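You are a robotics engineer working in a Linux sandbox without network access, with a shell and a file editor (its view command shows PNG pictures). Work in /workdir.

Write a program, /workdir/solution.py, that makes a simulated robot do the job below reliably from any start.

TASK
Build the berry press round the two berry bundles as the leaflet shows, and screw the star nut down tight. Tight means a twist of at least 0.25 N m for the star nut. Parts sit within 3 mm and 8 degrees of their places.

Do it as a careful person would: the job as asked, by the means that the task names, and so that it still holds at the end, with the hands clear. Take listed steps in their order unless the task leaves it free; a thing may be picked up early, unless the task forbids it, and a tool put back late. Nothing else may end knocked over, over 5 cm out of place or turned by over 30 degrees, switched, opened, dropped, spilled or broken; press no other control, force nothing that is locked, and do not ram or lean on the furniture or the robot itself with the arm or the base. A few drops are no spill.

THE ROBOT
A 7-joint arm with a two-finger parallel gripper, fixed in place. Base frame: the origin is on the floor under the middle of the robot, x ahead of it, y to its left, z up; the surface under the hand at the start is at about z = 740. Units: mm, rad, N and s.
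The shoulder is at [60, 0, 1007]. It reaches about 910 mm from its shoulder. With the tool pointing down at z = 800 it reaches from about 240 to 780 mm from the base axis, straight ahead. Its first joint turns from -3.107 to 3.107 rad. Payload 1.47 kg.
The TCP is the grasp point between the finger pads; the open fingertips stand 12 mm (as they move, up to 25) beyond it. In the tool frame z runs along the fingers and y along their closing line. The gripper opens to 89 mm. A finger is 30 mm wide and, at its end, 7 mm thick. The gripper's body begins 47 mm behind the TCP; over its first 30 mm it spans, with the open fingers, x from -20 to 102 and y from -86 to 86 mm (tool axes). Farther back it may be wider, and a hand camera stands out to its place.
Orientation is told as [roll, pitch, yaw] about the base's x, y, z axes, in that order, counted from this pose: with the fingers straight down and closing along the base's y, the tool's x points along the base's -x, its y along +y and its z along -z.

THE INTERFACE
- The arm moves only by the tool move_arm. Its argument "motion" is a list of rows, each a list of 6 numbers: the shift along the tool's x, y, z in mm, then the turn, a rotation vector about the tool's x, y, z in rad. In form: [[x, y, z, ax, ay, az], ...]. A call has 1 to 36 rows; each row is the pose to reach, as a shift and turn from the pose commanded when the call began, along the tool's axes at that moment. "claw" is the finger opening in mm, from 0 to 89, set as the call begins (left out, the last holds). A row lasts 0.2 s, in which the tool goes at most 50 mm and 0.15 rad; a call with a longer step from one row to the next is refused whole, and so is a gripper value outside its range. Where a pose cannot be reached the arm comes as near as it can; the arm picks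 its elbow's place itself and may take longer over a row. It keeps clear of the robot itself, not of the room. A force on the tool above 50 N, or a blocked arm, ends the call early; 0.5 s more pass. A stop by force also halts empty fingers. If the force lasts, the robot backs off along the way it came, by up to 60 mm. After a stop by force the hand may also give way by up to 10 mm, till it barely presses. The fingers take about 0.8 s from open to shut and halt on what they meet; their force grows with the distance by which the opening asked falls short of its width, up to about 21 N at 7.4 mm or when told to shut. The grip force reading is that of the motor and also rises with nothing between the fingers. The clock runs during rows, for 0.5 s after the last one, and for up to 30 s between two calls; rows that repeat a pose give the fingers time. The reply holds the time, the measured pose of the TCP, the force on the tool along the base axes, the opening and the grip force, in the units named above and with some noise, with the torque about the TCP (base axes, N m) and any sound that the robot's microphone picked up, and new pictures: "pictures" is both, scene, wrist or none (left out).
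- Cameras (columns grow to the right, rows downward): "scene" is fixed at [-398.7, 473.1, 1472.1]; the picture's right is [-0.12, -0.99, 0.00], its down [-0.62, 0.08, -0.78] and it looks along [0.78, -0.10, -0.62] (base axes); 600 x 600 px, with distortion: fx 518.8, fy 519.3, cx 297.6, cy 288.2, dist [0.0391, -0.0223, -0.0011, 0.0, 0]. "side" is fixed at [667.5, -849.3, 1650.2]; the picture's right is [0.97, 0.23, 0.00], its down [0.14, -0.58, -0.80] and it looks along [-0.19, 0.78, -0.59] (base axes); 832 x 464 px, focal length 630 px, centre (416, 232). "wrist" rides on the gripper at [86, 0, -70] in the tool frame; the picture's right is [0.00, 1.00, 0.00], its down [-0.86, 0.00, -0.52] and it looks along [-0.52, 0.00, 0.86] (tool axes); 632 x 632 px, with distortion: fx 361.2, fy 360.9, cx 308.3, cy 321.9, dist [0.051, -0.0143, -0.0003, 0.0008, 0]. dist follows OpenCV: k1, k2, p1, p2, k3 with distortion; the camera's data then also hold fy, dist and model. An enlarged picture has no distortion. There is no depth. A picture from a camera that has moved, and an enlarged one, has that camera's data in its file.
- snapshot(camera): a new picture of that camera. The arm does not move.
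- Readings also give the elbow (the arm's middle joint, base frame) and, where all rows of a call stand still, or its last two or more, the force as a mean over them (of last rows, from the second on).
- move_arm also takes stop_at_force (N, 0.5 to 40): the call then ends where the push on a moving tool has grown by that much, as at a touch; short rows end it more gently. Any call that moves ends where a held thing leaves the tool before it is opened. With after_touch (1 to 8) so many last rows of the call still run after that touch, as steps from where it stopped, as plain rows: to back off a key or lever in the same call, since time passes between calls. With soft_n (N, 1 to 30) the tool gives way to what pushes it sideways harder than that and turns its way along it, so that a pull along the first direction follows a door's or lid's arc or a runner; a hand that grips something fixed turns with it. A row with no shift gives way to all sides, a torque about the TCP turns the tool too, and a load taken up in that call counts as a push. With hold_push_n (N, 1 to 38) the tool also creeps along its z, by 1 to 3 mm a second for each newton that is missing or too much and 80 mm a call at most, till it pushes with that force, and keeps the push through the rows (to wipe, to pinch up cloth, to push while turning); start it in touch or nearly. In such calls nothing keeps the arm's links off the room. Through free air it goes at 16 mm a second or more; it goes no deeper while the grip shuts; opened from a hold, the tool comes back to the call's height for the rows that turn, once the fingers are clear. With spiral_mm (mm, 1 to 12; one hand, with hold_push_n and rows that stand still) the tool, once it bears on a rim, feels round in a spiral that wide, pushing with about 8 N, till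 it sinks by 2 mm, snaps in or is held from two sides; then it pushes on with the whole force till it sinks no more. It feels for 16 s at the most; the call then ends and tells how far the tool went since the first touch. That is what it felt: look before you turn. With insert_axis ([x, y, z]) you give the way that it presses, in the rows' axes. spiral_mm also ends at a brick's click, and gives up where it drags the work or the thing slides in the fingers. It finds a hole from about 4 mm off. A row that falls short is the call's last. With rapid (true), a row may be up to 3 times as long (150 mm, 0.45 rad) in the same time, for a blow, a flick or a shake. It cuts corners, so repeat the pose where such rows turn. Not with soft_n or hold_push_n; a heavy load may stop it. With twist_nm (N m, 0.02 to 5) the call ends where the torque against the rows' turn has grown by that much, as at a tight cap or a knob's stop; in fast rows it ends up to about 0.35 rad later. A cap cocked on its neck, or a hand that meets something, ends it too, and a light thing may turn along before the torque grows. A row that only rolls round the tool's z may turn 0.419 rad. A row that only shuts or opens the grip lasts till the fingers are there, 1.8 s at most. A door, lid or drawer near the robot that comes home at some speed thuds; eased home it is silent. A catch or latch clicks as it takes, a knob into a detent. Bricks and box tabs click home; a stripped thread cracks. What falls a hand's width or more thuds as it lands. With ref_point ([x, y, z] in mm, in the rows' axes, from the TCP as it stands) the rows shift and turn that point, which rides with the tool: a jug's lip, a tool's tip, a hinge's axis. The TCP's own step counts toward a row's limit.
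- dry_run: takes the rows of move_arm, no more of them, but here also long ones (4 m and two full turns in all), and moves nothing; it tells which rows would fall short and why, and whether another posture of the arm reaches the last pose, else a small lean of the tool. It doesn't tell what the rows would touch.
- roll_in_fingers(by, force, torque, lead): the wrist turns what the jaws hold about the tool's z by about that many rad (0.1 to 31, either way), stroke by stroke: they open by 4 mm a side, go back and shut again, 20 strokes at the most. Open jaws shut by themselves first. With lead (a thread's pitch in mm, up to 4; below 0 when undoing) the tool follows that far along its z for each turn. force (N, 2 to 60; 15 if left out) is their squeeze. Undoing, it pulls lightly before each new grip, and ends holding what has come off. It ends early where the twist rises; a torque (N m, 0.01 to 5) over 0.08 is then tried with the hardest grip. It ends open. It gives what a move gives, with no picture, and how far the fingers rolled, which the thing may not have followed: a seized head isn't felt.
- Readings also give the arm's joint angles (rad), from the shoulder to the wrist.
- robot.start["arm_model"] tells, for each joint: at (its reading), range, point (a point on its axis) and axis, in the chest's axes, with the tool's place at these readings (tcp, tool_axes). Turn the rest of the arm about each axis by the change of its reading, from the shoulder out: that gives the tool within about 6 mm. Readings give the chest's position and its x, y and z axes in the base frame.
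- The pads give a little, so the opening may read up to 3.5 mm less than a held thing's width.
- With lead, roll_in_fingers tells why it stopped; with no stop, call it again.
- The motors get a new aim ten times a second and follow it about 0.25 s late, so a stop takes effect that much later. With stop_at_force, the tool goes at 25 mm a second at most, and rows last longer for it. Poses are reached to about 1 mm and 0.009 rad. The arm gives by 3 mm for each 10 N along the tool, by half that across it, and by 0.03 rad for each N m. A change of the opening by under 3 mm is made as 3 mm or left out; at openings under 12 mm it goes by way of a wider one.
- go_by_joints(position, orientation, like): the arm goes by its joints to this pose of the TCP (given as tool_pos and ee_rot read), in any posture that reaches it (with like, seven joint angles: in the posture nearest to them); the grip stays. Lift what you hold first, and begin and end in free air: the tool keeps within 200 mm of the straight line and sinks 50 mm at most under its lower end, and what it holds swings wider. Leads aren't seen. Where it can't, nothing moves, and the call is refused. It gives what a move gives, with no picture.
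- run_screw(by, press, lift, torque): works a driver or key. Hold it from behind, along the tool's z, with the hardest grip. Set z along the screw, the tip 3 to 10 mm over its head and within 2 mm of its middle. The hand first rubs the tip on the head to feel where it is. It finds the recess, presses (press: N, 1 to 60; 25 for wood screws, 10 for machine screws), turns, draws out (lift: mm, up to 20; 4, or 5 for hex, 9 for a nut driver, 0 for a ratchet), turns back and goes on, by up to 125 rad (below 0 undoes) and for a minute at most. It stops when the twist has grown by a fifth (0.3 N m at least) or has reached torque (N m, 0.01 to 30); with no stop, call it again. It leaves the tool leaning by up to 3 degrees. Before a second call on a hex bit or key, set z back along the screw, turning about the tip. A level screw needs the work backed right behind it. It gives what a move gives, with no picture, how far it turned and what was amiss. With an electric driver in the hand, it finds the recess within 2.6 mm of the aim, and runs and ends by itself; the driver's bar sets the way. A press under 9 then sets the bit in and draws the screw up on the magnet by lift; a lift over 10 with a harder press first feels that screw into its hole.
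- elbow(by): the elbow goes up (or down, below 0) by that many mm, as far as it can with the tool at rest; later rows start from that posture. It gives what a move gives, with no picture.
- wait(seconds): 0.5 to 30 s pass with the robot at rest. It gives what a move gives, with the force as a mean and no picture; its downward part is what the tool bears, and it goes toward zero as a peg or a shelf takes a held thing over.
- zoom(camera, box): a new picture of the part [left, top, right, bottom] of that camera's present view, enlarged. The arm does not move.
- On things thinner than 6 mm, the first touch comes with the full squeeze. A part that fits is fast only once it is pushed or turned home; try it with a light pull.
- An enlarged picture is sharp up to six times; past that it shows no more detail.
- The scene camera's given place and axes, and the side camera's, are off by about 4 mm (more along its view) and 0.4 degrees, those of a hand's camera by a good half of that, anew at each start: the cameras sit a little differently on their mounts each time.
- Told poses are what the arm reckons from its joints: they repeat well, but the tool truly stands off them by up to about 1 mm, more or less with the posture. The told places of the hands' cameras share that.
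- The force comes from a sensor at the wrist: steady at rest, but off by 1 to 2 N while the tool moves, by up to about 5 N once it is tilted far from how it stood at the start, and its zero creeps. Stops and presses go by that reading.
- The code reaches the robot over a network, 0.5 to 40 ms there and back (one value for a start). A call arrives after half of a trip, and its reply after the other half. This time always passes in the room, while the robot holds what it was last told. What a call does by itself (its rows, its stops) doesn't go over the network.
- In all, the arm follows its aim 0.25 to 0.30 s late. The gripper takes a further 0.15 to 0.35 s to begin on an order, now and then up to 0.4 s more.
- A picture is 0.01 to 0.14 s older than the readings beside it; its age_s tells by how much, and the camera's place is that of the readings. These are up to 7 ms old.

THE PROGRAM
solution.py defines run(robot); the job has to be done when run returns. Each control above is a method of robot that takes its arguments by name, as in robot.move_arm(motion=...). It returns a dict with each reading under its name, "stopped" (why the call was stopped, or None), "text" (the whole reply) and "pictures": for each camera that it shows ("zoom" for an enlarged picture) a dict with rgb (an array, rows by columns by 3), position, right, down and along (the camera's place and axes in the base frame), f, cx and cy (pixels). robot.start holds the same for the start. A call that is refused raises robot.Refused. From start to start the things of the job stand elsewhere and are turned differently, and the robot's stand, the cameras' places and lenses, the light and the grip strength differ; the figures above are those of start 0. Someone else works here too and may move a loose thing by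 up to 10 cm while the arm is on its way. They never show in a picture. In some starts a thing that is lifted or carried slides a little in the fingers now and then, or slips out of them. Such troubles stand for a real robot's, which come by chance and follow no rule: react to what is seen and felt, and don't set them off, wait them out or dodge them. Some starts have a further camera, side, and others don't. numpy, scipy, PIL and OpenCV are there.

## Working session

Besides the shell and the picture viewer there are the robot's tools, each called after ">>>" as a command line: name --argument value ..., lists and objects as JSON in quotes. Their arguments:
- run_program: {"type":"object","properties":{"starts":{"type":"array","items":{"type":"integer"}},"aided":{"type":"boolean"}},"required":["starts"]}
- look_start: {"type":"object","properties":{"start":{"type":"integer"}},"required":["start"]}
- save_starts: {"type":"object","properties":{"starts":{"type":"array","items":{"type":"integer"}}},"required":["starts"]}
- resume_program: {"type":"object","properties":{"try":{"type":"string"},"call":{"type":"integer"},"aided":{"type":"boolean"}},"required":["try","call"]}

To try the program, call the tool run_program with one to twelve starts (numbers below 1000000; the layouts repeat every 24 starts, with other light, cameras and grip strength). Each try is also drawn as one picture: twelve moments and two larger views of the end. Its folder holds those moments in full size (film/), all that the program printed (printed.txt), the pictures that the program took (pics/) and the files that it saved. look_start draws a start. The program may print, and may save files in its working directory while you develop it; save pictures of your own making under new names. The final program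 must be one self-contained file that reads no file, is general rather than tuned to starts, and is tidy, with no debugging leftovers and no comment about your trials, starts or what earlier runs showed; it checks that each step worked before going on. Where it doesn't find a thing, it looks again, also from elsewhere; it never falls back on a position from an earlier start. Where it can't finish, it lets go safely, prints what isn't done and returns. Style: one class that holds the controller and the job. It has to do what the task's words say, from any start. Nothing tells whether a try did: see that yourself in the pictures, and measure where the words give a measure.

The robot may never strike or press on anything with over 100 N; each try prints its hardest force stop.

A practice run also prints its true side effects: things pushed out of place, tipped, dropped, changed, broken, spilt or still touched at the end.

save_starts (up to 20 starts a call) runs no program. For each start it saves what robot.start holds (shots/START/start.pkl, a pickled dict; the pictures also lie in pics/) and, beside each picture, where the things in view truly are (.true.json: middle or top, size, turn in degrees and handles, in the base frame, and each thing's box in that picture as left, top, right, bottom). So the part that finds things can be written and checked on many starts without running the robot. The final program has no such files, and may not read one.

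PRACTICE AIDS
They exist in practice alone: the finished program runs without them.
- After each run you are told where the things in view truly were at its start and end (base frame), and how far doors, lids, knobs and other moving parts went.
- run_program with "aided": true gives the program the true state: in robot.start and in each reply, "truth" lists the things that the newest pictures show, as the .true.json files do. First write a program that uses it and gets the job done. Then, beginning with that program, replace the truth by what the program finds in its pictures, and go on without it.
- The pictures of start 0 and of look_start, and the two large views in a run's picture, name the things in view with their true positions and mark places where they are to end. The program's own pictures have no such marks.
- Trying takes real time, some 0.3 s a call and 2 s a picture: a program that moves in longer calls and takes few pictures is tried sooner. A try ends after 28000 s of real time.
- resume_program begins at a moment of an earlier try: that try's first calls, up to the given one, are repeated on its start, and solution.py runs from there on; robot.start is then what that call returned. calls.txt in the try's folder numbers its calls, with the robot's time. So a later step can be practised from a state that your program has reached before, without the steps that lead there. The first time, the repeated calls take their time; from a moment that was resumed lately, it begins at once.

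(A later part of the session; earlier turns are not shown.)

```bash
cd /workdir && grep NONE dev/mc0.txt; cat dev/k23.py | head -60; sed -n 1,400p src/c_job.py
```

```text
0 bundle NONE <484 771 740 y179 t0> 880 104 4
9 bundle NONE <255 290 740 y-97 t0> 349 19 7
1 block NONE <401 311 740 y40 t0> 462 7 19
# Monte Carlo: plans for displaced parts
exec(open('/workdir/dev/lib.py').read())
rng=np.random.default_rng(int(sys.argv[1]))
runs={}
for d in sorted(glob.glob('/workdir/runs/01[4-9]_*')): runs[int(d.split('start')[1])%24]=d.split('/')[-1]
def show(p): return short(p and [p.way.grip.width,p.way.support and p.way.support.kind,p.cost])
for rep in range(int(sys.argv[2])):
  for s,run in runs.items():
    b=builder(f'{run}/'+sorted(glob.glob(f'/workdir/runs/{run}/s0*.pkl'))[0].split('/')[-1]); b.reading={'joint angles':np.zeros(7)}
    b.things=[t for t in b.things if t.pose is not None]
    for kind,info in KINDS.items():
        for place in info.places:
            c=[x for x in b.things if x.kind==kind and x.place is None]
            if not c: continue
            part=min(c,key=lambda x:norm(x.pose[:3,3]-b.shoulder))
            if kind!='stave':
                tree=cKDTree(b.obstacles(part)[:,:2]); home=at(*part.pose[:2,3],740,yaw_of(part.pose))
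                for _ in range(200):
                    a=rng.uniform(0,6.3); pose=shifted(home@at(yaw=rng.uniform(-.3,.3)),rng.uniform(40,100)*np.array([np.cos(a),np.sin(a),0]))
                    P=apply(pose,POINTS[kind])
                    if tree.query(P[:,:2])[0].min()>5 and tree.query(pose[:2,3])[0]>(60 if 'hoop' in kind else 0) and b.from_edge(P).min()>0: break
                else: pose=home
                part.pose=pose; t=time.time(); p=b.plan(part,place)
                print(s,kind,'NONE' if p is None else show(p),short(pose),round(norm(pose[:2,3]-b.shoulder[:2])),round(tree.query(apply(pose,POINTS[kind])[:,:2])[0].min()),round(time.time()-t),flush=True)
            part.pose,part.place=b.base.pose@place,place


# ---------------------------------------------------------------- the parts and their places

TABLE_Z = 740.0
REACH = 910.0
FLOOR = 22.0
SPINDLE_TOP = 168.0
THREAD_PITCH = 2.0
TIGHT = 0.25
PLAY = 10.0
LEVERS = np.array([700, 700, 500, 600, 300, 300, 300])
LEANS = [0, 10, -10, 16, -16, 22, -22, 30, -30, 38, -38, 46, -46, 55, -55]
POINTS = {kind: surface_points(mesh, 12 if kind == 'leaflet' else 3) for kind, mesh in MESHES.items()}
RACK_SLOTS = [at(44 * k, 0, 8) for k in range(-2, 3)]
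NO_FACES = np.zeros((0, 4, 3))


def evenly(count):
    return [at(yaw=k * 2 * np.pi / count) for k in range(count)]


def grips(anchors, width, depths, leans=LEANS, offsets=(0,), cost=0.0):
    """Tool poses in a part's frame: closing along an anchor's y, the finger tips a depth beyond it."""
    return [Record(tool=anchor @ FINGERS_DOWN @ pitched(np.radians(lean)) @ at(offset, 0, depth - finger_tip(width)),
                   width=width, cost=cost + abs(lean) / 20 + (max(depths) - depth) / 6 + abs(offset) / 8)
            for anchor, depth, lean, offset in product(anchors, depths, leans, offsets)]


def side_grips(anchors, width, side):
    """Slanting grips that stop short of a side, so that a part lying on that side can be stood up."""
    return [Record(tool=anchor @ at(sign * (side - 2.5)) @ FINGERS_DOWN @ pitched(-sign * np.radians(lean))
                   @ at(sign * 16, 0, -finger_tip(width)), width=width, cost=3 + abs(lean - 45) / 20)
            for anchor, sign, lean in product(anchors, (1, -1), (35, 45, 55, 65))]


def bar_grips(anchors, width, thickness, depths, offsets=(0,)):
    """Grips on a bar's top end, across its width (along y) and across its thickness (along x)."""
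    result = []
    for yaw, across, other in ((0, width, thickness), (np.pi / 2, thickness, width)):
        tops = [anchor @ at(yaw=yaw) for anchor in anchors]
        result += grips(tops, across, depths, offsets=offsets)
        result += side_grips([top @ at(z=-depth) for top in tops for depth in depths[::2]], across, other / 2)
    return result


def waist_grips(size):
    """Grips across the middle of a bar that lies on one of its long sides."""
    result = []
    for turn, height, width in zip(evenly(4), size[:2] * 2, size[1::-1] * 2):
        anchor = at(z=size[2] / 2) @ turn @ pitched(np.pi / 2) @ at(z=height / 2)
        for lean in (0, 16, 30):
            depth = min(height - 2.5 - 16 * np.sin(np.radians(lean)), 0.5 * height + 6)
            result += grips([anchor @ half for half in evenly(2)], width, [depth], {lean, -lean}, cost=5)
    return result


def lug_grips():
    """Grips on a hoop's lugs; the more of the lug they cover, the less the hoop droops."""
    lugs = [at(80, 0, 14) @ turn for turn in evenly(2)]
    return grips(lugs, 16, [12.3], [0]) + grips(lugs, 16, [11.3], [4, -4], cost=1.5) + grips(lugs, 16, [10], [8, -8], cost=3)


def wall_grips(top, inner, depths):
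    """Grips across a hoop's wall, where the inner pad bears with its two edges; each lean has its depth."""
    inner = np.sqrt(inner ** 2 - 15 ** 2)
    walls = [at(yaw=np.radians(a)) @ at(0, (63.5 + inner) / 2, top) @ turn for a in range(-48, 49, 16) for turn in evenly(2)]
    return [grip for lean, depth in depths.items() for grip in grips(walls, 63.5 - inner, [depth], {lean, -lean})]


# For each kind, in the leaflet's order: its colour, the turns that leave it the same, whether it is the same upside
# down, its places in the base's frame, the heights above them from which it is lined up, how far it may be left to
# sink by itself, its grips, and spare grips that serve only to take it to a freer spot.
QUARTER = np.pi / 2
KINDS = {
    'bundle': Record(colours=['purple'], turns=evenly(1), flips=True,
                     places=[at(yaw=side * QUARTER) @ at(23.5, 0, FLOOR) for side in (1, -1)], looks=(155, 30),
                     drops=(0.5,), grips=bar_grips([at(z=72) @ turn for turn in evenly(2)], 56, 28.6, (26, 20))
                     + waist_grips((28.6, 56, 72)), spare=[]),
    'stave': Record(colours=['brown'], turns=evenly(2), flips=True,
                    places=[at(yaw=np.radians(18 + 36 * k)) @ at(52, 0, FLOOR) for k in range(10)], looks=(110, 26),
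                    drops=(0.5, 4, 7), grips=bar_grips([at(z=100)], 24, 12, (22, 18, 14), (0, 3, -3))
                    + waist_grips((12, 24, 100)), spare=[]),
    'black hoop': Record(colours=['black'], turns=evenly(2), flips=True, places=[at(0, 0, 40, QUARTER)], looks=(145, 90),
                         drops=(0.5,), grips=lug_grips(), spare=wall_grips(14, 60.5, {0: 11, 16: 7, 30: 3.5, 42: 1})),
    'top hoop': Record(colours=['grey'], turns=evenly(2), flips=False, places=[at(0, 0, FLOOR + 86, QUARTER)],
                       looks=(77, 22), drops=(8.1,), grips=wall_grips(17, 50, {0: 10}),
                       spare=wall_grips(17, 50, {16: 10.5, 30: 7, 42: 4.5})),
    'plate': Record(colours=['tan'], turns=evenly(12), flips=False, places=[at(z=FLOOR + 72)], looks=(84,),
                    drops=(0.5,), grips=grips([at(z=40)], 34, (20, 15)), spare=[]),
    'block': Record(colours=['brown'], turns=evenly(2), flips=True, places=[at(0, 0, FLOOR + 112, QUARTER)], looks=(44,),
                    drops=(0.5,), grips=bar_grips([at(z=22)], 28, 70, (17, 13, 9))
                    + [grip for side in (1, -1) for grip in grips([at(0, 14 * side, 22, QUARTER)], 70, [11], [45 * side], cost=2)],
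                    spare=[]),
    'nut': Record(colours=['red'], turns=evenly(6), flips=False, places=[at(z=SPINDLE_TOP)], looks=(10,),
                  drops=(0.0,), grips=grips([at(z=19)], 43, (15, 11, 7), [0]),
                  spare=grips([at(z=19)], 43, (15, 11, 7), LEANS[1:]) + grips([at(0, 0, 19, np.pi / 6)], 47.8, (15, 11, 7), cost=1.5)),
}


def alike(kind):
    """The motions that leave a part of this kind looking the same."""
    flip = at(z=POINTS[kind][:, 2].max()) @ rolled(np.pi)
    return KINDS[kind].turns + [flip @ turn for turn in KINDS[kind].turns if KINDS[kind].flips]


def middle(kind, pose):
    return apply(pose, UP * POINTS[kind][:, 2].max() / 2)


def grounded(kind, pose):
    """The pose, raised as far as the part would reach into the table."""
    return shifted(pose, UP * max(0, TABLE_Z - apply(pose, POINTS[kind])[:, 2].min()))


def spun(mesh, pose, yaw):
    """A pose turned about the upright through the mesh's middle."""
    pivot = at(*apply(pose, UP * mesh.faces[:, :3, 2].max() / 2))
    return pivot @ at(yaw=yaw) @ inv(pivot) @ pose


def nearest_lie(pose):
    """The turn that lays a part flat on the side that is most nearly down at this pose."""
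    axis = np.abs(pose[2, :3]).argmax()
    if axis == 2:
        return rolled(0 if pose[2, 2] > 0 else np.pi)
    return twist(np.r_[0, 0, 0, np.cross(np.eye(3)[axis], UP) * np.sign(pose[2, axis]) * QUARTER])


def pose_of(way):
    """Where a way or a stop leaves its part."""
    return way.support.pose @ way.place if way.support else way.place


def points_of(thing):
    return apply(thing.pose, POINTS[thing.kind])


def faces_of(things):
    return np.concatenate([NO_FACES] + [moved(MESHES[thing.kind], thing.pose).faces for thing in things])


def box_gap(boxes, points):
    """The least distance between points and boxes, up to 20 mm."""
    low, high = boxes[:, 0::2], boxes[:, 1::2]
    points = points[((points > low.min(0) - 20) & (points < high.max(0) + 20)).all(1)][:, None]
    return np.sqrt((np.maximum(0, np.maximum(low - points, points - high)) ** 2).sum(2).min(initial=400))


def box_corners(boxes):
    return np.concatenate([boxes[:, list(picks)] for picks in product((0, 1), (2, 3), (4, 5))])


class PressBuilder:
    """The controller of arm, hand and camera, and the job."""

    def __init__(self, robot):
        self.robot = robot
        self.note(robot.start)
        model = robot.start['arm_model']
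        chest = np.array(robot.start['chest position'], float)
        self.joint_zero, self.joint_range = np.array(model['at']), np.array(model['range'])
        self.joint_points, self.joint_axes = model['point'] + chest, unit(np.array(model['axis'], float))
        self.model_tool = at(*(model['tcp'] + chest))
        self.model_tool[:3, :3] = Rotation.from_matrix(np.array(model['tool_axes']).T).as_matrix()
        self.shoulder = self.joint_points[0]
        self.mount = np.eye(4)
        self.table_tint = np.zeros(3, np.float32)
        self.table_outline = None
        self.lens = self.view_of(robot.start['pictures']['wrist'])
        self.camera_in_tool = inv(self.tool) @ self.lens.camera
        self.things = []
        self.base = None
        self.held = None
        self.in_hand = np.eye(4)
        self.grip_width = 0.0

    # ------------------------------------------------------------ arm

    def note(self, reply):
        self.reading = reply
        self.opening = float(reply['opening'])
        self.tool = at(*reply['tool_pos'])
        self.tool[:3, :3] = Rotation.from_euler('xyz', reply['ee_rot']).as_matrix() @ FINGERS_DOWN[:3, :3]
        return not reply['stopped']

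    def forward(self, joints):
        """The tool's pose at these joint angles, with the joints' axes and points."""
        pose, axes, points = np.eye(4), [], []
        turns = Rotation.from_rotvec(self.joint_axes * (joints - self.joint_zero)[:, None]).as_matrix()
        for turn, axis, point in zip(turns, self.joint_axes, self.joint_points):
            axes.append(pose[:3, :3] @ axis)
            points.append(pose[:3, :3] @ point + pose[:3, 3])
            pose[:3, 3] += pose[:3, :3] @ (point - turn @ point)
            pose[:3, :3] = pose[:3, :3] @ turn
        return pose @ self.model_tool, np.array(axes), np.array(points)

    def posture(self, tool):
        """Joint angles for a tool pose with the elbow up and every joint short of its stops, or None."""
        wrist = apply(tool, [0, 0, -247]) - self.shoulder
        if norm(wrist) > 725:
            return None
        bearing = np.arctan2(wrist[1], wrist[0])
        joints = np.array([bearing, 0.3, 0, 1.6, 0, 1.3, wrapped(bearing - np.arctan2(-tool[0, 1], tool[1, 1]) + np.pi)])
        free = [0, 1, 3, 4, 5, 6]
        for _ in range(30):
            pose, axes, points = self.forward(joints)
            error = np.r_[(tool - pose)[:3, 3], 300 * Rotation.from_matrix(tool[:3, :3] @ pose[:3, :3].T).as_rotvec()]
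            if np.abs(error).max() < 0.3:
                joints[6] = wrapped(joints[6])
                inside = (joints > self.joint_range[:, 0] + 0.12) & (joints < self.joint_range[:, 1] - 0.12)
                return joints if inside.all() and joints[3] < 2.5 and abs(joints[4]) < 1.9 else None
            jacobian = np.vstack([np.cross(axes, pose[:3, 3] - points).T, 300 * axes.T])[:, free]
            change = np.linalg.solve(jacobian.T @ jacobian + 100 * np.eye(6), jacobian.T @ error)
            joints[free] += change * min(1, 0.4 / np.abs(change).max())
        return None

    def reach(self, *tools):
        """The joint angles at the first of these poses, if the arm can go through them all in one posture."""
        postures = []
        for tool in tools:
            postures.append(self.posture(tool))
            if postures[-1] is None or np.abs(postures[-1] - postures[0]).max() > 1.2:
                return None
        return postures[0]

    def move(self, goal, step=20.0, rest=0, **options):
        """Moves the tool straight to a pose, by a step a row; False if something stopped it."""
        while True:
            way = untwist(inv(self.tool) @ goal)
            count = int(max(norm(way[:3]) / step, norm(way[3:]) / 0.1)) + 1
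            rows = [(way * k / count).tolist() for k in range(1, min(count, 36 - rest) + 1)]
            free = self.note(self.robot.move_arm(motion=rows + rows[-1:] * rest, **options))
            left = norm((goal - self.tool)[:3, 3])
            if not free or len(rows) == count or left > norm(way[:3]) - step:
                return free

    def set_fingers(self, opening):
        opening = float(min(opening, 89))
        for _ in range(2):
            if abs(opening - self.opening) < 2.5:
                return
            self.note(self.robot.move_arm(motion=[[0.0] * 6], claw=opening))
            if opening == 0:
                return

    def glide(self, joints):
        """Leads the tool, row by row, along the way that it takes when the joints turn evenly to these angles."""
        start = np.array(self.reading['joint angles'])
        count = int(np.abs(joints - start) @ LEVERS / 30) + 1
        shares = (1 - np.cos(np.linspace(0, np.pi, int(1.6 * count) + 3)[1:])) / 2
        poses = [self.forward(start + (joints - start) * share)[0] for share in shares]
        for first in range(0, len(poses), 24):
            rows = [untwist(inv(self.tool) @ pose).tolist() for pose in poses[first:first + 24]]
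            if not self.note(self.robot.move_arm(motion=rows)) or norm((poses[first + len(rows) - 1] - self.tool)[:3, 3]) > 12:
                return False
        return True

    def swing(self, joints):
        """Turns the joints evenly to these angles; a hoop, which is held far from its middle, is carried gently."""
        start = np.array(self.reading['joint angles'])
        path = np.array([self.forward(start + (joints - start) * share)[0][:3, 3] for share in np.linspace(0, 1, 9)])
        line = np.linspace(path[0], path[-1], 9)
        gently = self.held and 'hoop' in self.held.kind
        if gently or norm(path - line, axis=1).max() > 170 or path[:, 2].min() < line[:, 2].min() - 35:
            return self.glide(joints)
        goal = self.forward(joints)[0]
        angles = Rotation.from_matrix((goal @ FINGERS_DOWN)[:3, :3]).as_euler('xyz')
        try:
            return self.note(self.robot.go_by_joints(position=goal[:3, 3].tolist(), orientation=angles.tolist(),
                                                     like=joints.tolist()))
        except self.robot.Refused:
            return self.glide(joints)

    def obstacles(self, without=None):
        return np.concatenate([np.zeros((0, 3))] + [points_of(thing) for thing in self.others(without)])

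    def clearance(self, tool, boxes, points):
        return min(box_gap(boxes, apply(inv(tool), points)), apply(tool, box_corners(boxes))[:, 2].min() - TABLE_Z)

    def route(self, goal):
        """Poses by which the arm, turning its joints evenly, gets to the goal without touching anything."""
        points = self.obstacles(self.held)
        boxes, tree = hand_boxes(self.opening), cKDTree(points)

        def room(joints):
            tool, _, arm = self.forward(joints)
            gaps = [self.clearance(tool, boxes, points), norm(points[::8] - arm[5], axis=1).min(initial=999) - 65]
            if self.held:
                load = apply(tool @ self.in_hand, POINTS[self.held.kind])
                gaps += [tree.query(load, distance_upper_bound=20)[0].min(), load[:, 2].min() - TABLE_Z]
            return min(gaps)

        def raised(tool, z):
            inward = unit((self.shoulder - tool[:3, 3]) * [1, 1, 0])
            for pull in (0, 25, 60, 110):
                pose = shifted(tool, UP * (z - tool[2, 3]) + pull * inward)
                if self.posture(pose) is not None:
                    return [pose]
            return []

        def clear(first, last):
            count = int(np.abs(last - first) @ LEVERS / 25) + 2
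            ends = [(0.7 * room(end), self.forward(end)[0][:3, 3]) for end in (first, last)]
            for joints in np.linspace(first, last, count + 1)[1:-1]:
                spot = self.forward(joints)[0][:3, 3]
                if room(joints) < min(15, *(gap + 0.06 * norm(spot - end) for gap, end in ends)):
                    return False
            return True

        if self.posture(goal) is None:
            return None
        for z in (0, 900, 950, 1000, 1050, 1100, 1160):
            poses = [pose for end in (self.tool, goal) if z > end[2, 3] + 15 for pose in raised(end, z)] + [goal]
            joints = [np.array(self.reading['joint angles'])] + [self.posture(pose) for pose in poses]
            if all(room(via) >= 15 for via in joints[1:-1]) and all(clear(*leg) for leg in zip(joints, joints[1:])):
                return poses
        return None

    def travel(self, goal):
        poses = self.route(goal)
        return poses is not None and all(self.swing(self.posture(pose)) for pose in poses)

    # ------------------------------------------------------------ camera

    def view_of(self, picture):
        camera = at(*picture['position'])
        camera[:3, :3] = Rotation.from_matrix(np.array([picture[k] for k in ('right', 'down', 'along')]).T).as_matrix()
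        rgb = picture['rgb']
        return Record(camera=camera @ self.mount, focal=picture['f'], centre=np.array([picture['cx'], picture['cy']]),
                      tone=cv2.GaussianBlur(np.log(rgb.astype(np.float32) + 20), (0, 0), 0.8),
                      tint=tint_of(rgb) - self.table_tint, hand=NO_FACES, open=np.ones(rgb.shape[:2], np.float32))

    def look(self, points=None, margin=12):
        """A picture from the hand camera, once the arm has come to rest, enlarged round the given points."""
        self.note(self.robot.wait(seconds=0.5))
        size = np.array(self.lens.tone.shape[1::-1])
        low, side = np.zeros(2), size.min()
        if points is not None:
            self.lens.camera = self.tool @ self.camera_in_tool @ self.mount
            pixels = np.clip(project(self.lens, points), 0, size)
            side = np.clip(np.ptp(pixels, axis=0).max() + 2 * margin, 140, side)
            low = np.clip((pixels.min(0) + pixels.max(0) - side) / 2, 0, size - side)
        reply = self.robot.zoom(camera='wrist', box=[int(v) for v in (*low, *(low + side))])
        view = self.view_of(reply['pictures']['zoom'])
        view.hand = moved(solid(*[box(*b) for b in hand_boxes(self.opening)[:15]]), self.tool).faces
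        return view

    def look_from(self, eye, yaw, pitch, points=None):
        """Takes the camera to a place, the tool turned and tipped back as given, and looks; None if it cannot."""
        tool = at(*eye, yaw) @ pitched(pitch) @ FINGERS_DOWN @ at(*-self.camera_in_tool[:3, 3])
        return self.look(points) if self.travel(tool) else None

    def look_at(self, points, slant=0.2, distance=260, facing_away=(), margin=30):
        """A picture of these points from about this slant and distance, from none of the given sides; None if there is no way."""
        tilt = np.arccos(self.camera_in_tool[2, 2])
        centre, obstacles = (points.min(0) + points.max(0)) / 2, self.obstacles()
        options = []
        for turn, lean, further in product(evenly(12), (slant, slant + 0.2, abs(slant - 0.2), slant + 0.4), (0, 70, 150)):
            tool = turn @ pitched(tilt - lean) @ FINGERS_DOWN
            tool = shifted(tool, centre - apply(tool @ self.camera_in_tool, [0, -0.12 * distance, distance + further]))
            joints = self.posture(tool)
            if joints is not None and self.clearance(tool, hand_boxes(self.opening), obstacles) >= 20:
                along = (tool @ self.camera_in_tool)[:3, 2]
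                alike_views = sum(max(0, 0.7 - norm(along - view.camera[:3, 2])) for view in facing_away)
                travel = np.abs(joints - self.reading['joint angles']).sum()
                options.append((4 * abs(lean - slant) + further / 100 + 8 * alike_views + travel / 5, tool))
        for _, tool in sorted(options, key=lambda option: option[0])[:5]:
            if self.travel(tool):
                return self.look(points, margin)
        return None

    def overview(self, bearings, radius=600, height=560):
        """Pictures straight down from high above the table."""
        tilt = np.arccos(self.camera_in_tool[2, 2])
        views = [self.look_from(apply(at(*self.shoulder[:2], TABLE_Z + height, bearing), [radius, 0, 0]), bearing + np.pi, tilt)
                 for bearing in bearings]
        return [view for view in views if view]

    def cover(self, views, things, table_only=False):
        """Marks in the views what the hand and these things take up, so that searches pass it over."""
        faces = faces_of(things)
        for view in views:
            taken = cv2.dilate(silhouette(view, view.hand), np.ones((9, 9))) | cv2.dilate(silhouette(view, faces), np.ones((5, 5)))
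            view.open = 1 - taken.astype(np.float32)
            if table_only:
                height, width = taken.shape
                spots = on_level(view, np.dstack(np.meshgrid(np.arange(width), np.arange(height))), TABLE_Z)
                view.open *= self.from_edge(spots) > 0

    def from_edge(self, points):
        """How far points lie within the table's edge and the arm's reach."""
        corners, points = self.table_outline, np.asarray(points)[..., :2]
        inward = unit(np.roll(corners, -1, 0) - corners) @ [[0, 1], [-1, 0]]
        return np.minimum((points @ inward.T - (corners * inward).sum(1)).min(-1), REACH - norm(points - self.shoulder[:2], axis=-1))

    def others(self, thing):
        return [other for other in self.things if other is not thing and other.pose is not None]

    def near(self, thing, spot=None):
```

```bash
cd /workdir && sed -n 400,800p src/c_job.py
```

```text
    def near(self, thing, spot=None):
        """The faces of the things that may stand in front of this one."""
        spot = thing.pose[:3, 3] if spot is None else spot
        return faces_of(other for other in self.others(thing) if norm((other.pose[:3, 3] - spot)[:2]) < 330)

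    # ------------------------------------------------------------ finding the things

    def spot_base(self):
        """The base's rough place: the best red disc of its size in the fixed camera's picture."""
        view = self.view_of(self.robot.start['pictures']['scene'])
        grid = level_grid([*self.shoulder[:2], TABLE_Z + 30], 900, 4)
        tint = sampled(view.tint, project(view, grid))
        red = np.clip((tint[..., 0] - 0.4) / 0.35, 0, 1) * (tint[..., 1] < 0.25) * (tint[..., 1] > -0.35)
        red *= apply(inv(view.camera), grid)[..., 2] > 100
        radius = 4 * np.hypot(*np.mgrid[-32:33, -32:33])
        score = cv2.filter2D(red, -1, np.where(radius < 87, 1.0, np.where(radius < 125, -0.7, 0)))
        return grid[np.unravel_index(score.argmax(), score.shape)]

    def seek(self, views, mesh, colours, pose, period, radius):
        """The best match of a mesh within a radius of a pose, turned every way; gives score and pose."""
        yaws = np.arange(0, period - 0.01, np.pi / 12)
        _, pose = outline_search(views, mesh, colours, [spun(mesh, pose, yaw) for yaw in yaws], radius, 3)
        yaws = np.linspace(-0.18, 0.18, 7)
        return outline_search(views, mesh, colours, [spun(mesh, pose, yaw) for yaw in yaws], 12, 1.5)

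    def likely_spots(self, views, colours, height):
        """The spots on the table where these colours show most."""
        grid = level_grid(apply(self.base.pose, UP * height), 750, 5)
        heat = cv2.GaussianBlur(sum(np.maximum(evidence(view, grid, colours), 0) for view in views), (0, 0), 4)
        spots = []
        for _ in range(4):
            row, column = np.unravel_index(heat.argmax(), heat.shape)
            if not spots or heat[row, column] > 0.02:
                spots.append(grid[row, column])
            cv2.circle(heat, (int(column), int(row)), 18, 0, -1)
        return spots

    def add(self, kind, pose):
        self.things.append(Record(kind=kind, pose=pose, place=None, last_pose=None, views=[], put_off=False))
        return self.things[-1]

    def find_base(self):
        rough = self.spot_base()
        bearing = np.arctan2(*(rough - self.shoulder)[1::-1])
        views = self.overview([bearing - 0.6, bearing + 0.6, bearing])
        if not views:
            raise RuntimeError('the table cannot be looked at')
        around = level_grid([*rough[:2], TABLE_Z], 200, 4)
        self.table_tint = np.median(sampled(views[-1].tint, project(views[-1], around)).reshape(-1, 3), 0)
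        for view in views:
            view.tint -= self.table_tint
        self.cover(views, [])
        score, pose = self.seek(views[-1:], MESHES['base'], ['red'], at(*rough[:2], TABLE_Z), 2 * np.pi, 90)
        if score < 0.4:
            raise RuntimeError('the base is not to be seen')
        self.base = self.add('base', fit(views[-1:], MESHES['base'], pose, [3, 3, 8, 0, 0, 0.05], NO_FACES).pose)
        self.base.pose[2, 3] = TABLE_Z
        return views

    def find_table(self, views):
        """The rectangle round the table's colour, cut back to where that colour prevails."""
        self.cover(views, [self.base])
        grid = level_grid(self.base.pose[:3, 3], 750, 5)
        votes = np.array([evidence(view, grid, ['table']) for view in views])
        seen, top = votes.any(0), (votes > 0.3).any(0).astype(np.uint8)
        top = cv2.morphologyEx(cv2.morphologyEx(top, cv2.MORPH_CLOSE, np.ones((3, 3))), cv2.MORPH_OPEN, np.ones((7, 7)))
        _, labels, sizes, _ = cv2.connectedComponentsWithStats(top)
        top = labels == 1 + sizes[1:, cv2.CC_STAT_AREA].argmax()
        centre, size, angle = cv2.minAreaRect(grid[top, :2].astype(np.float32))
        frame = at(*centre, yaw=np.radians(angle))
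        spots = apply(inv(frame), grid)[..., :2]
        inside = (np.abs(spots) < np.array(size) / 2).all(-1)
        limits = []
        for axis in (0, 1):
            strips = np.arange(-size[axis] / 2, size[axis] / 2 + 8, 8)
            table, whole = (np.histogram(spots[inside & mask, axis], strips)[0] for mask in (top, top | seen))
            kept = np.nonzero(table > 0.5 * whole)[0]
            limits += [strips[kept[0]] + 4, strips[kept[-1]] + 4]
        self.table_outline = apply(frame, np.c_[rectangle(*limits), np.zeros(4)])[:, :2]

    def find_leaflet(self, views):
        pose = self.base.pose @ at(200)
        for radius, step in ((150, 8), (60, 4), (20, 4)):
            poses = [pose @ at(yaw=radius * share) for share in np.linspace(-0.001, 0.001, 7)]
            score, pose = outline_search(views, MESHES['leaflet'], ['paper'], poses, radius, step)
        if score > 0.1:
            self.add('leaflet', pose)

    def calibrate(self, views):
        """Finds how the camera sits on the hand, and the base's pose, from views of the base from all sides."""
        centre = self.base.pose[:3, 3]
        bearing = np.arctan2(*(centre - self.shoulder)[1::-1])
        sightings = []
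        for turn, back, height, pitch in ((np.pi, 20, 320, 0.45), (-1.6, 150, 290, 0), (-0.3, 120, 310, 0), (1.4, 150, 290, 0)):
            eye = apply(at(*centre, bearing + turn), [-back, 0, height])
            view = self.look_from(eye, bearing + turn, pitch, apply(self.base.pose, POINTS['base']))
            if view:
                shifts = lattice(view.camera[:3, :3], 10, 10, 0)
                pose = align(view, MESHES['base'], [shifted(self.base.pose, UP * z) for z in (0, -4, 4, -8, 8)], NO_FACES, shifts)
                match = fit([view], MESHES['base'], pose, [5, 5, 5, 0.02, 0.02, 0.03], NO_FACES,
                            reaches=(1.5, 1, 1, 0.7, 0.7, 0.5, 0.4, 0.3))
                if match.quality > 0.55:
                    sightings.append((view.camera, inv(view.camera) @ match.pose))
        if len(sightings) < 3:
            raise RuntimeError('the base cannot be measured')

        def misfit(state):
            ring = self.base.pose @ at(*state[:4]) @ at(z=40)
            errors = [untwist(inv(ring) @ camera @ twist(state[4:]) @ seen @ at(z=40)) / [0.4, 0.4, 0.6, 0.003, 0.003, 0.005]
                      for camera, seen in sightings]
            return np.r_[np.ravel(errors), state[2], state[4:] / [3, 3, 6, 0.006, 0.006, 0.006]]

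        state = least_squares(misfit, np.zeros(10), loss='soft_l1').x
        self.base.pose = self.base.pose @ at(*state[:4])
        self.mount = twist(state[4:])
        for view in views:
            view.camera = view.camera @ self.mount

    def find_parts(self, views):
        pieces = [MESHES['rack']] + [moved(MESHES['stave'], slot) for slot in RACK_SLOTS]
        full_rack = Record(faces=np.concatenate([piece.faces for piece in pieces]))
        for _ in range(2):
            self.cover(views, self.things, True)
            matches = [self.seek(views, full_rack, ['tan', 'brown'], at(*spot[:2], TABLE_Z), np.pi, 90)
                       for spot in self.likely_spots(views, ['tan', 'brown'], 40)]
            score, pose = max(matches, key=lambda match: match[0])
            if score < 0.3:
                raise RuntimeError('a rack of staves is not to be seen')
            self.add('rack', pose)
            for slot in RACK_SLOTS:
                self.add('stave', pose @ slot)
        doubtful = []
        for kind in ('bundle', 'bundle', 'top hoop', 'plate', 'block', 'nut', 'black hoop'):
            self.cover(views, self.things, True)
            colours, period = KINDS[kind].colours, 2 * np.pi / len(KINDS[kind].turns)
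            matches = [self.seek(views, MESHES[kind], colours, at(*spot[:2], TABLE_Z), period, 90)
                       for spot in self.likely_spots(views, colours, 15)]
            score, pose = max(matches, key=lambda match: match[0])
            part = self.add(kind, pose)
            doubtful += [part] if score < 0.25 else []
            self.trace('surveyed', self.things[-1], views[-1], pose, score=score, all=[float(m[0]) for m in matches])
        for part in doubtful:
            self.locate(part)

    def best_fit(self, part, views, guesses, spread, **options):
        blockers = self.near(part, guesses[0][:3, 3])
        matches = [fit(views, MESHES[part.kind], guess, spread, blockers, at(*middle(part.kind, guess)), **options)
                   for guess in guesses]
        return max(matches, key=lambda match: match.quality)

    def colour_share(self, part, view, pose):
        """From -1 to 1: how well the part's colour shows where it would be seen at this pose."""
        points = apply(pose, POINTS[part.kind][::3])
        points = points[~hidden(view.camera[:3, 3], points, np.concatenate([view.hand, self.near(part, pose[:3, 3])]))]
        view.open[:] = 1
        return evidence(view, points[None], KINDS[part.kind].colours).mean() if len(points) else 0.0

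    def inspect(self, part):
        """Measures a loose part from above; False if it is not where it was thought to be."""
        view = self.look_at(points_of(part))
        if view is None:
            return False
        mesh, guesses = MESHES[part.kind], [part.pose]
        self.cover([view], [other for other in self.others(part) if other.kind != 'rack'])
        for side in (0, np.pi) if part.kind == 'bundle' else (0,):
            poses = [spun(mesh, part.pose, side + yaw) for yaw in np.linspace(-0.45, 0.45, 13)]
            guesses.append(outline_search([view], mesh, KINDS[part.kind].colours, poses, 12, 1)[1])
        match = self.best_fit(part, [view], guesses, [3, 3, 0.5, 0.005, 0.005, 0.1])
        share = self.colour_share(part, view, match.pose)
        self.trace('inspect', part, view, match.pose, quality=match.quality, share=share)
        if match.quality < (0.45 if share > 0.6 else 0.6) or share < -0.3:
            return False
        part.pose, part.views = grounded(part.kind, match.pose), [view]
        return True

    def confirm(self, part):
        """Takes one more picture of a measured part, from where the hand is; False if the part has gone."""
        views = part.views[-3:] + [self.look(points_of(part), 30)]
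        match = self.best_fit(part, views, [part.pose], [1.5, 1.5, 1, 0.02, 0.02, 0.03])
        self.trace('confirm', part, views[-1], match.pose, quality=match.latest, mean=match.quality)
        if match.latest < 0.45:
            return False
        part.pose, part.views = grounded(part.kind, match.pose), views
        return True

    def same_colour(self, part):
        colours = KINDS[part.kind].colours
        return [other for other in self.others(part) if (KINDS[other.kind].colours if other.kind in KINDS
                                                         else {'base': ['red'], 'rack': ['tan']}.get(other.kind)) == colours]

    def identify(self, part, spot):
        """Looks at a spot from three sides for a part that may stand or lie there in any way."""
        mesh, kind = MESHES[part.kind], KINDS[part.kind]
        size = 45 + norm(np.ptp(POINTS[part.kind], axis=0)[[0, 2]]) / 2
        room, views = box_corners(np.array([[-size, size, -size, size, 0, 70]])) + [*spot[:2], TABLE_Z], []
        for slant in (0.2, 0.6, 0.6):
            view = self.look_at(room, slant, 320, views, 0)
            views += [view] if view else []
        return len(views) > 1 and self.recognise(part, spot, views, mesh, kind)

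    def recognise(self, part, spot, views, mesh, kind):
        self.cover(views, self.same_colour(part), True)
        votes = []
        for view in views:
            vote = likeness(view.tint, kind.colours) * view.open
            vote = np.where(silhouette(view, self.near(part, spot)), np.maximum(vote, 0), vote)
            votes.append(cv2.GaussianBlur(vote, (0, 0), 1.5))
        upright = self.seek(views, mesh, kind.colours, at(*spot[:2], TABLE_Z), 2 * np.pi / len(kind.turns), 90)[1]
        tumbled = tumble_search(views, votes, POINTS[part.kind], np.r_[spot[:2], TABLE_Z])[:4]
        guesses = [pose @ turn for pose in [upright] + tumbled for turn in evenly(4)]
        guesses += [] if part.last_pose is None else [part.last_pose]
        match = self.best_fit(part, views, guesses, [5, 5, 5, 0.15, 0.15, 0.15], reaches=(4, 3, 2, 1.2, 0.7, 0.4))
        match = self.best_fit(part, views, [match.pose], [2, 2, 2, 0.05, 0.05, 0.05])
        share = np.mean([self.colour_share(part, view, match.pose) for view in views])
        self.trace('found', part, views[-1], match.pose, quality=match.quality, share=share)
        twins = [other for other in self.others(part) if other.kind == part.kind
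                 and norm(middle(part.kind, other.pose) - middle(part.kind, match.pose)) < 9]
        if match.quality < 0.55 or share < -0.2 or twins or self.from_edge(middle(part.kind, match.pose)) < 0:
            return False
        part.pose, part.views = grounded(part.kind, match.pose), views
        return True

    def search(self, part):
        """Looks for a missing part: round the spot where it was last, then over the whole table."""
        if self.tool[2, 3] < TABLE_Z + 200 and self.reach(shifted(self.tool, 80 * UP)) is not None:
            self.move(shifted(self.tool, 80 * UP), stop_at_force=8)
        bearing = np.arctan2(*(self.base.pose[:3, 3] - self.shoulder)[1::-1])
        for stage in range(3):
            if stage:
                views = self.overview(bearing + np.linspace(-0.3, 0.3, 2 + stage) * (1 + stage), 700 - 100 * stage)
            elif part.last_pose is not None:
                room = level_grid([*middle(part.kind, part.last_pose)[:2], TABLE_Z], 220, 220).reshape(-1, 3)
                views = [view for view in [self.look_at(room, 0, 430)] if view]
            else:
                continue
            self.cover(views, self.same_colour(part), True)
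            spots = self.likely_spots(views, KINDS[part.kind].colours, 15) if views else []
            spots = spots[:3] + ([] if stage else [middle(part.kind, part.last_pose)])
            if any(self.identify(part, spot) for spot in spots):
                return True
        return False

    def measure_held(self, points=np.zeros((0, 3))):
        """Measures how the part sits in the fingers, where it may have slid or swung; gives the view."""
        part = self.held
        mesh, pose = MESHES[part.kind], self.tool @ self.in_hand
        part.pose = pose
        view = self.look(np.concatenate([points_of(part), points]), 25)
        pads, blockers = self.tool @ at(z=finger_tip(self.opening) - 10), self.near(part)
        spread = [2, 1, 2, 0.05 if 'hoop' in part.kind else 0.02, 0.06, 0.02]
        match = fit([view], mesh, pose, spread, blockers, pads)
        qualities = [match.quality]
        for angle in (0, -0.15, 0.15, -0.35, 0.35, -0.7, 0.7, -1.1, 1.1):
            if match.quality > (0.9 if abs(angle) < 0.2 else 0.7):
                break
            swung = [pads @ pitched(angle + more) @ inv(pads) @ pose for more in np.r_[0, np.linspace(-0.2, 0.2, 16)]]
            guess = align(view, mesh, swung, blockers, lattice(pads[:3, :3], 9, 0, 12, step=1.5))
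            slid = fit([view], mesh, guess, spread, blockers, pads)
            qualities.append(slid.quality)
            match = slid if slid.quality > match.quality + 0.07 else match
        self.trace('held', part, view, match.pose, quality=match.quality, tried=qualities, slid=untwist(inv(pads) @ match.pose @ inv(pose) @ pads))
        part.pose = match.pose
        self.in_hand = inv(self.tool) @ part.pose
        return view

    def trace(self, *items, **named):
        pass

    # ------------------------------------------------------------ choosing grips

    def obstacles_round(self, spot, without):
        points = self.obstacles(without)
        return points[norm((points - spot)[:, :2], axis=1) < 420]

    def strain(self, tool, width, points, least):
        """What it costs for the hand to come straight to this pose and work there; None if there is no room."""
        if tool[2, 2] > -0.3:
            return None
        gaps = []
        for back, play in ((0, 0), (0, PLAY), (12, PLAY), (30, PLAY), (60, PLAY)):
            gaps.append(self.clearance(tool @ at(z=-back), hand_boxes(width + play), points))
            if gaps[-1] < least:
                return None
        return 6 / min(gaps + [6]) - 1

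    def ways_in(self, part, place, slack):
        """The grips with which the part can be put into this place, the easiest first, up to a slack in cost."""
        kind, ways = KINDS[part.kind], []
        points = self.obstacles_round(self.base.pose[:3, 3], part)
        for grip, turn in product(sorted(kind.grips, key=lambda grip: grip.cost), kind.turns):
            if ways and grip.cost > min(way.cost for way in ways) + slack:
                break
            for drop in kind.drops:
                tool = self.base.pose @ place @ turn @ at(z=drop) @ grip.tool
                strain = self.strain(tool, grip.width, points, 1.0)
                joints = None if strain is None else self.reach(tool, shifted(tool, UP * kind.looks[0]), tool @ at(z=-50))
                if joints is not None:
                    winding = (joints[6] + 3) / 3 if part.kind == 'nut' else 0
                    ways.append(Record(grip=grip, support=self.base, place=place @ turn, drop=drop, looks=kind.looks,
                                       joints=joints, cost=grip.cost + strain + drop / 4 + winding))
                    if strain < 0.5:
                        break
        return sorted(ways, key=lambda way: way.cost)

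    def access(self, part, pose, grip, points):
        """The cost and joint angles of taking the part at this pose, or of leaving it there; None if impossible."""
        tool = pose @ grip.tool
        strain = self.strain(tool, grip.width, points, 1.5)
        if strain is None or box_gap(hand_boxes(grip.width + PLAY), apply(inv(grip.tool), POINTS[part.kind])) < 1:
            return None
        joints = self.reach(tool, tool @ at(z=-65), shifted(tool, 30 * UP))
        return None if joints is None else Record(cost=strain, joints=joints)

    def direct_plan(self, part, pose, ways):
        """The easiest way to take the part at this pose and put it in its place with one grip."""
        best, known = None, {}
        points = self.obstacles_round(pose[:3, 3], part)
        for way, (index, turn) in product(ways, enumerate(alike(part.kind))):
            if best and way.cost >= best.cost:
                break
            if (id(way.grip), index) not in known:
                known[id(way.grip), index] = self.access(part, pose @ turn, way.grip, points)
            pick = known[id(way.grip), index]
            if pick:
                winding = abs(pick.joints[6] - way.joints[6]) + abs(pick.joints[6] - self.reading['joint angles'][6])
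                cost = way.cost + pick.cost + winding / 10
                if not best or cost < best.cost:
                    best = Record(turn=turn, way=way, cost=cost)
        return best

    def table_stops(self, part, lie):
        """Groups of places, a free spot on the table each, where the part can be put down lying in this way."""
        points = apply(lie, POINTS[part.kind])
        lie = shifted(lie, -np.r_[(points.min(0) + points.max(0))[:2] / 2, points[:, 2].min()])
        size = norm(apply(lie, POINTS[part.kind])[:, :2], axis=1).max()
        spots = level_grid([*self.base.pose[:2, 3], TABLE_Z], 700, 20).reshape(-1, 3)
        reach = norm((spots - self.shoulder)[:, :2], axis=1)
        spots = spots[(reach > 380) & (reach < 690) & (self.from_edge(spots) > size + 25)]
        room = cKDTree(self.obstacles(part)[:, :2]).query(spots[:, :2])[0] - size
        merit = np.minimum(room, 90) - 0.08 * norm((spots - part.pose[:3, 3])[:, :2], axis=1)
        chosen = []
        for k in np.argsort(-merit):
            if room[k] > 8 and len(chosen) < 8 and all(norm(spots[k] - spot) > 70 for spot in chosen):
                chosen.append(spots[k])
        return [[Record(support=None, place=at(*spot) @ turn @ lie, drop=0.0, looks=(30,)) for turn in evenly(12)]
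                for spot in chosen]

    def stops(self, part):
        """Groups of places where the part can be stood upright for a new grip; for a stave, the empty rack slots."""
        if part.kind != 'stave':
            return self.table_stops(part, at())
        staves = [other.pose[:3, 3] for other in self.others(part) if other.kind == 'stave']
        slots = [(rack, slot) for rack in self.things if rack.kind == 'rack' for slot in RACK_SLOTS
                 if all(norm(apply(rack.pose, slot[:3, 3]) - stave) > 15 for stave in staves)]
        slots.sort(key=lambda item: norm(apply(item[0].pose, item[1][:3, 3]) - self.shoulder))
        return [[Record(support=rack, place=slot @ turn, drop=1.0, looks=(110, 26)) for turn in evenly(2)]
                for rack, slot in slots]

    def picks(self, part, pose):
        """The easiest grips that can take the part at this pose."""
        kind, points, picks = KINDS[part.kind], self.obstacles_round(pose[:3, 3], part), []
        for grip, turn in product(sorted(kind.grips + kind.spare, key=lambda grip: grip.cost), alike(part.kind)):
            pick = self.access(part, pose @ turn, grip, points) if len(picks) < 40 else None
            if pick:
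                picks.append(Record(grip=grip, turn=turn, joints=pick.joints, cost=grip.cost + pick.cost))
        return sorted(picks, key=lambda pick: pick.cost)

    def ways_aside(self, part, picks, group):
        """For each stop of a group, the easiest of these picks that can leave the part there; the easiest first."""
        plans = []
        for stop in group:
            points = self.obstacles_round(pose_of(stop)[:3, 3], part)
            for pick in picks:
                there = self.access(part, pose_of(stop), pick.grip, points)
                if there:
                    cost = pick.cost + there.cost + np.abs(there.joints - pick.joints)[4:].sum() / 4
                    plans.append(Record(turn=pick.turn, way=Record(grip=pick.grip, **vars(stop)), cost=cost))
                    break
        return sorted(plans, key=lambda plan: plan.cost)

    def staged_plan(self, part, pose, ways):
        """The easiest way to take the part at this pose to a stop from which one more grip puts it in its place."""
        picks = self.picks(part, pose)
        for group in self.stops(part) if picks else []:
            plans = []
            for plan in self.ways_aside(part, picks, group):
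                onward = self.direct_plan(part, pose_of(plan.way), ways[:40])
                if onward:
                    plan.cost += onward.cost
                    plans.append(plan)
            if plans:
                return min(plans, key=lambda plan: plan.cost)
        return None

    def plan(self, part, place):
        """How to grip the part and where to take it: to its place, to a stop on the way, or to a freer spot."""
        ways = self.ways_in(part, place, 3.5)
        if not ways:
            return None
        direct = self.direct_plan(part, part.pose, ways)
        if direct and direct.cost < ways[0].cost + 3.5:
```

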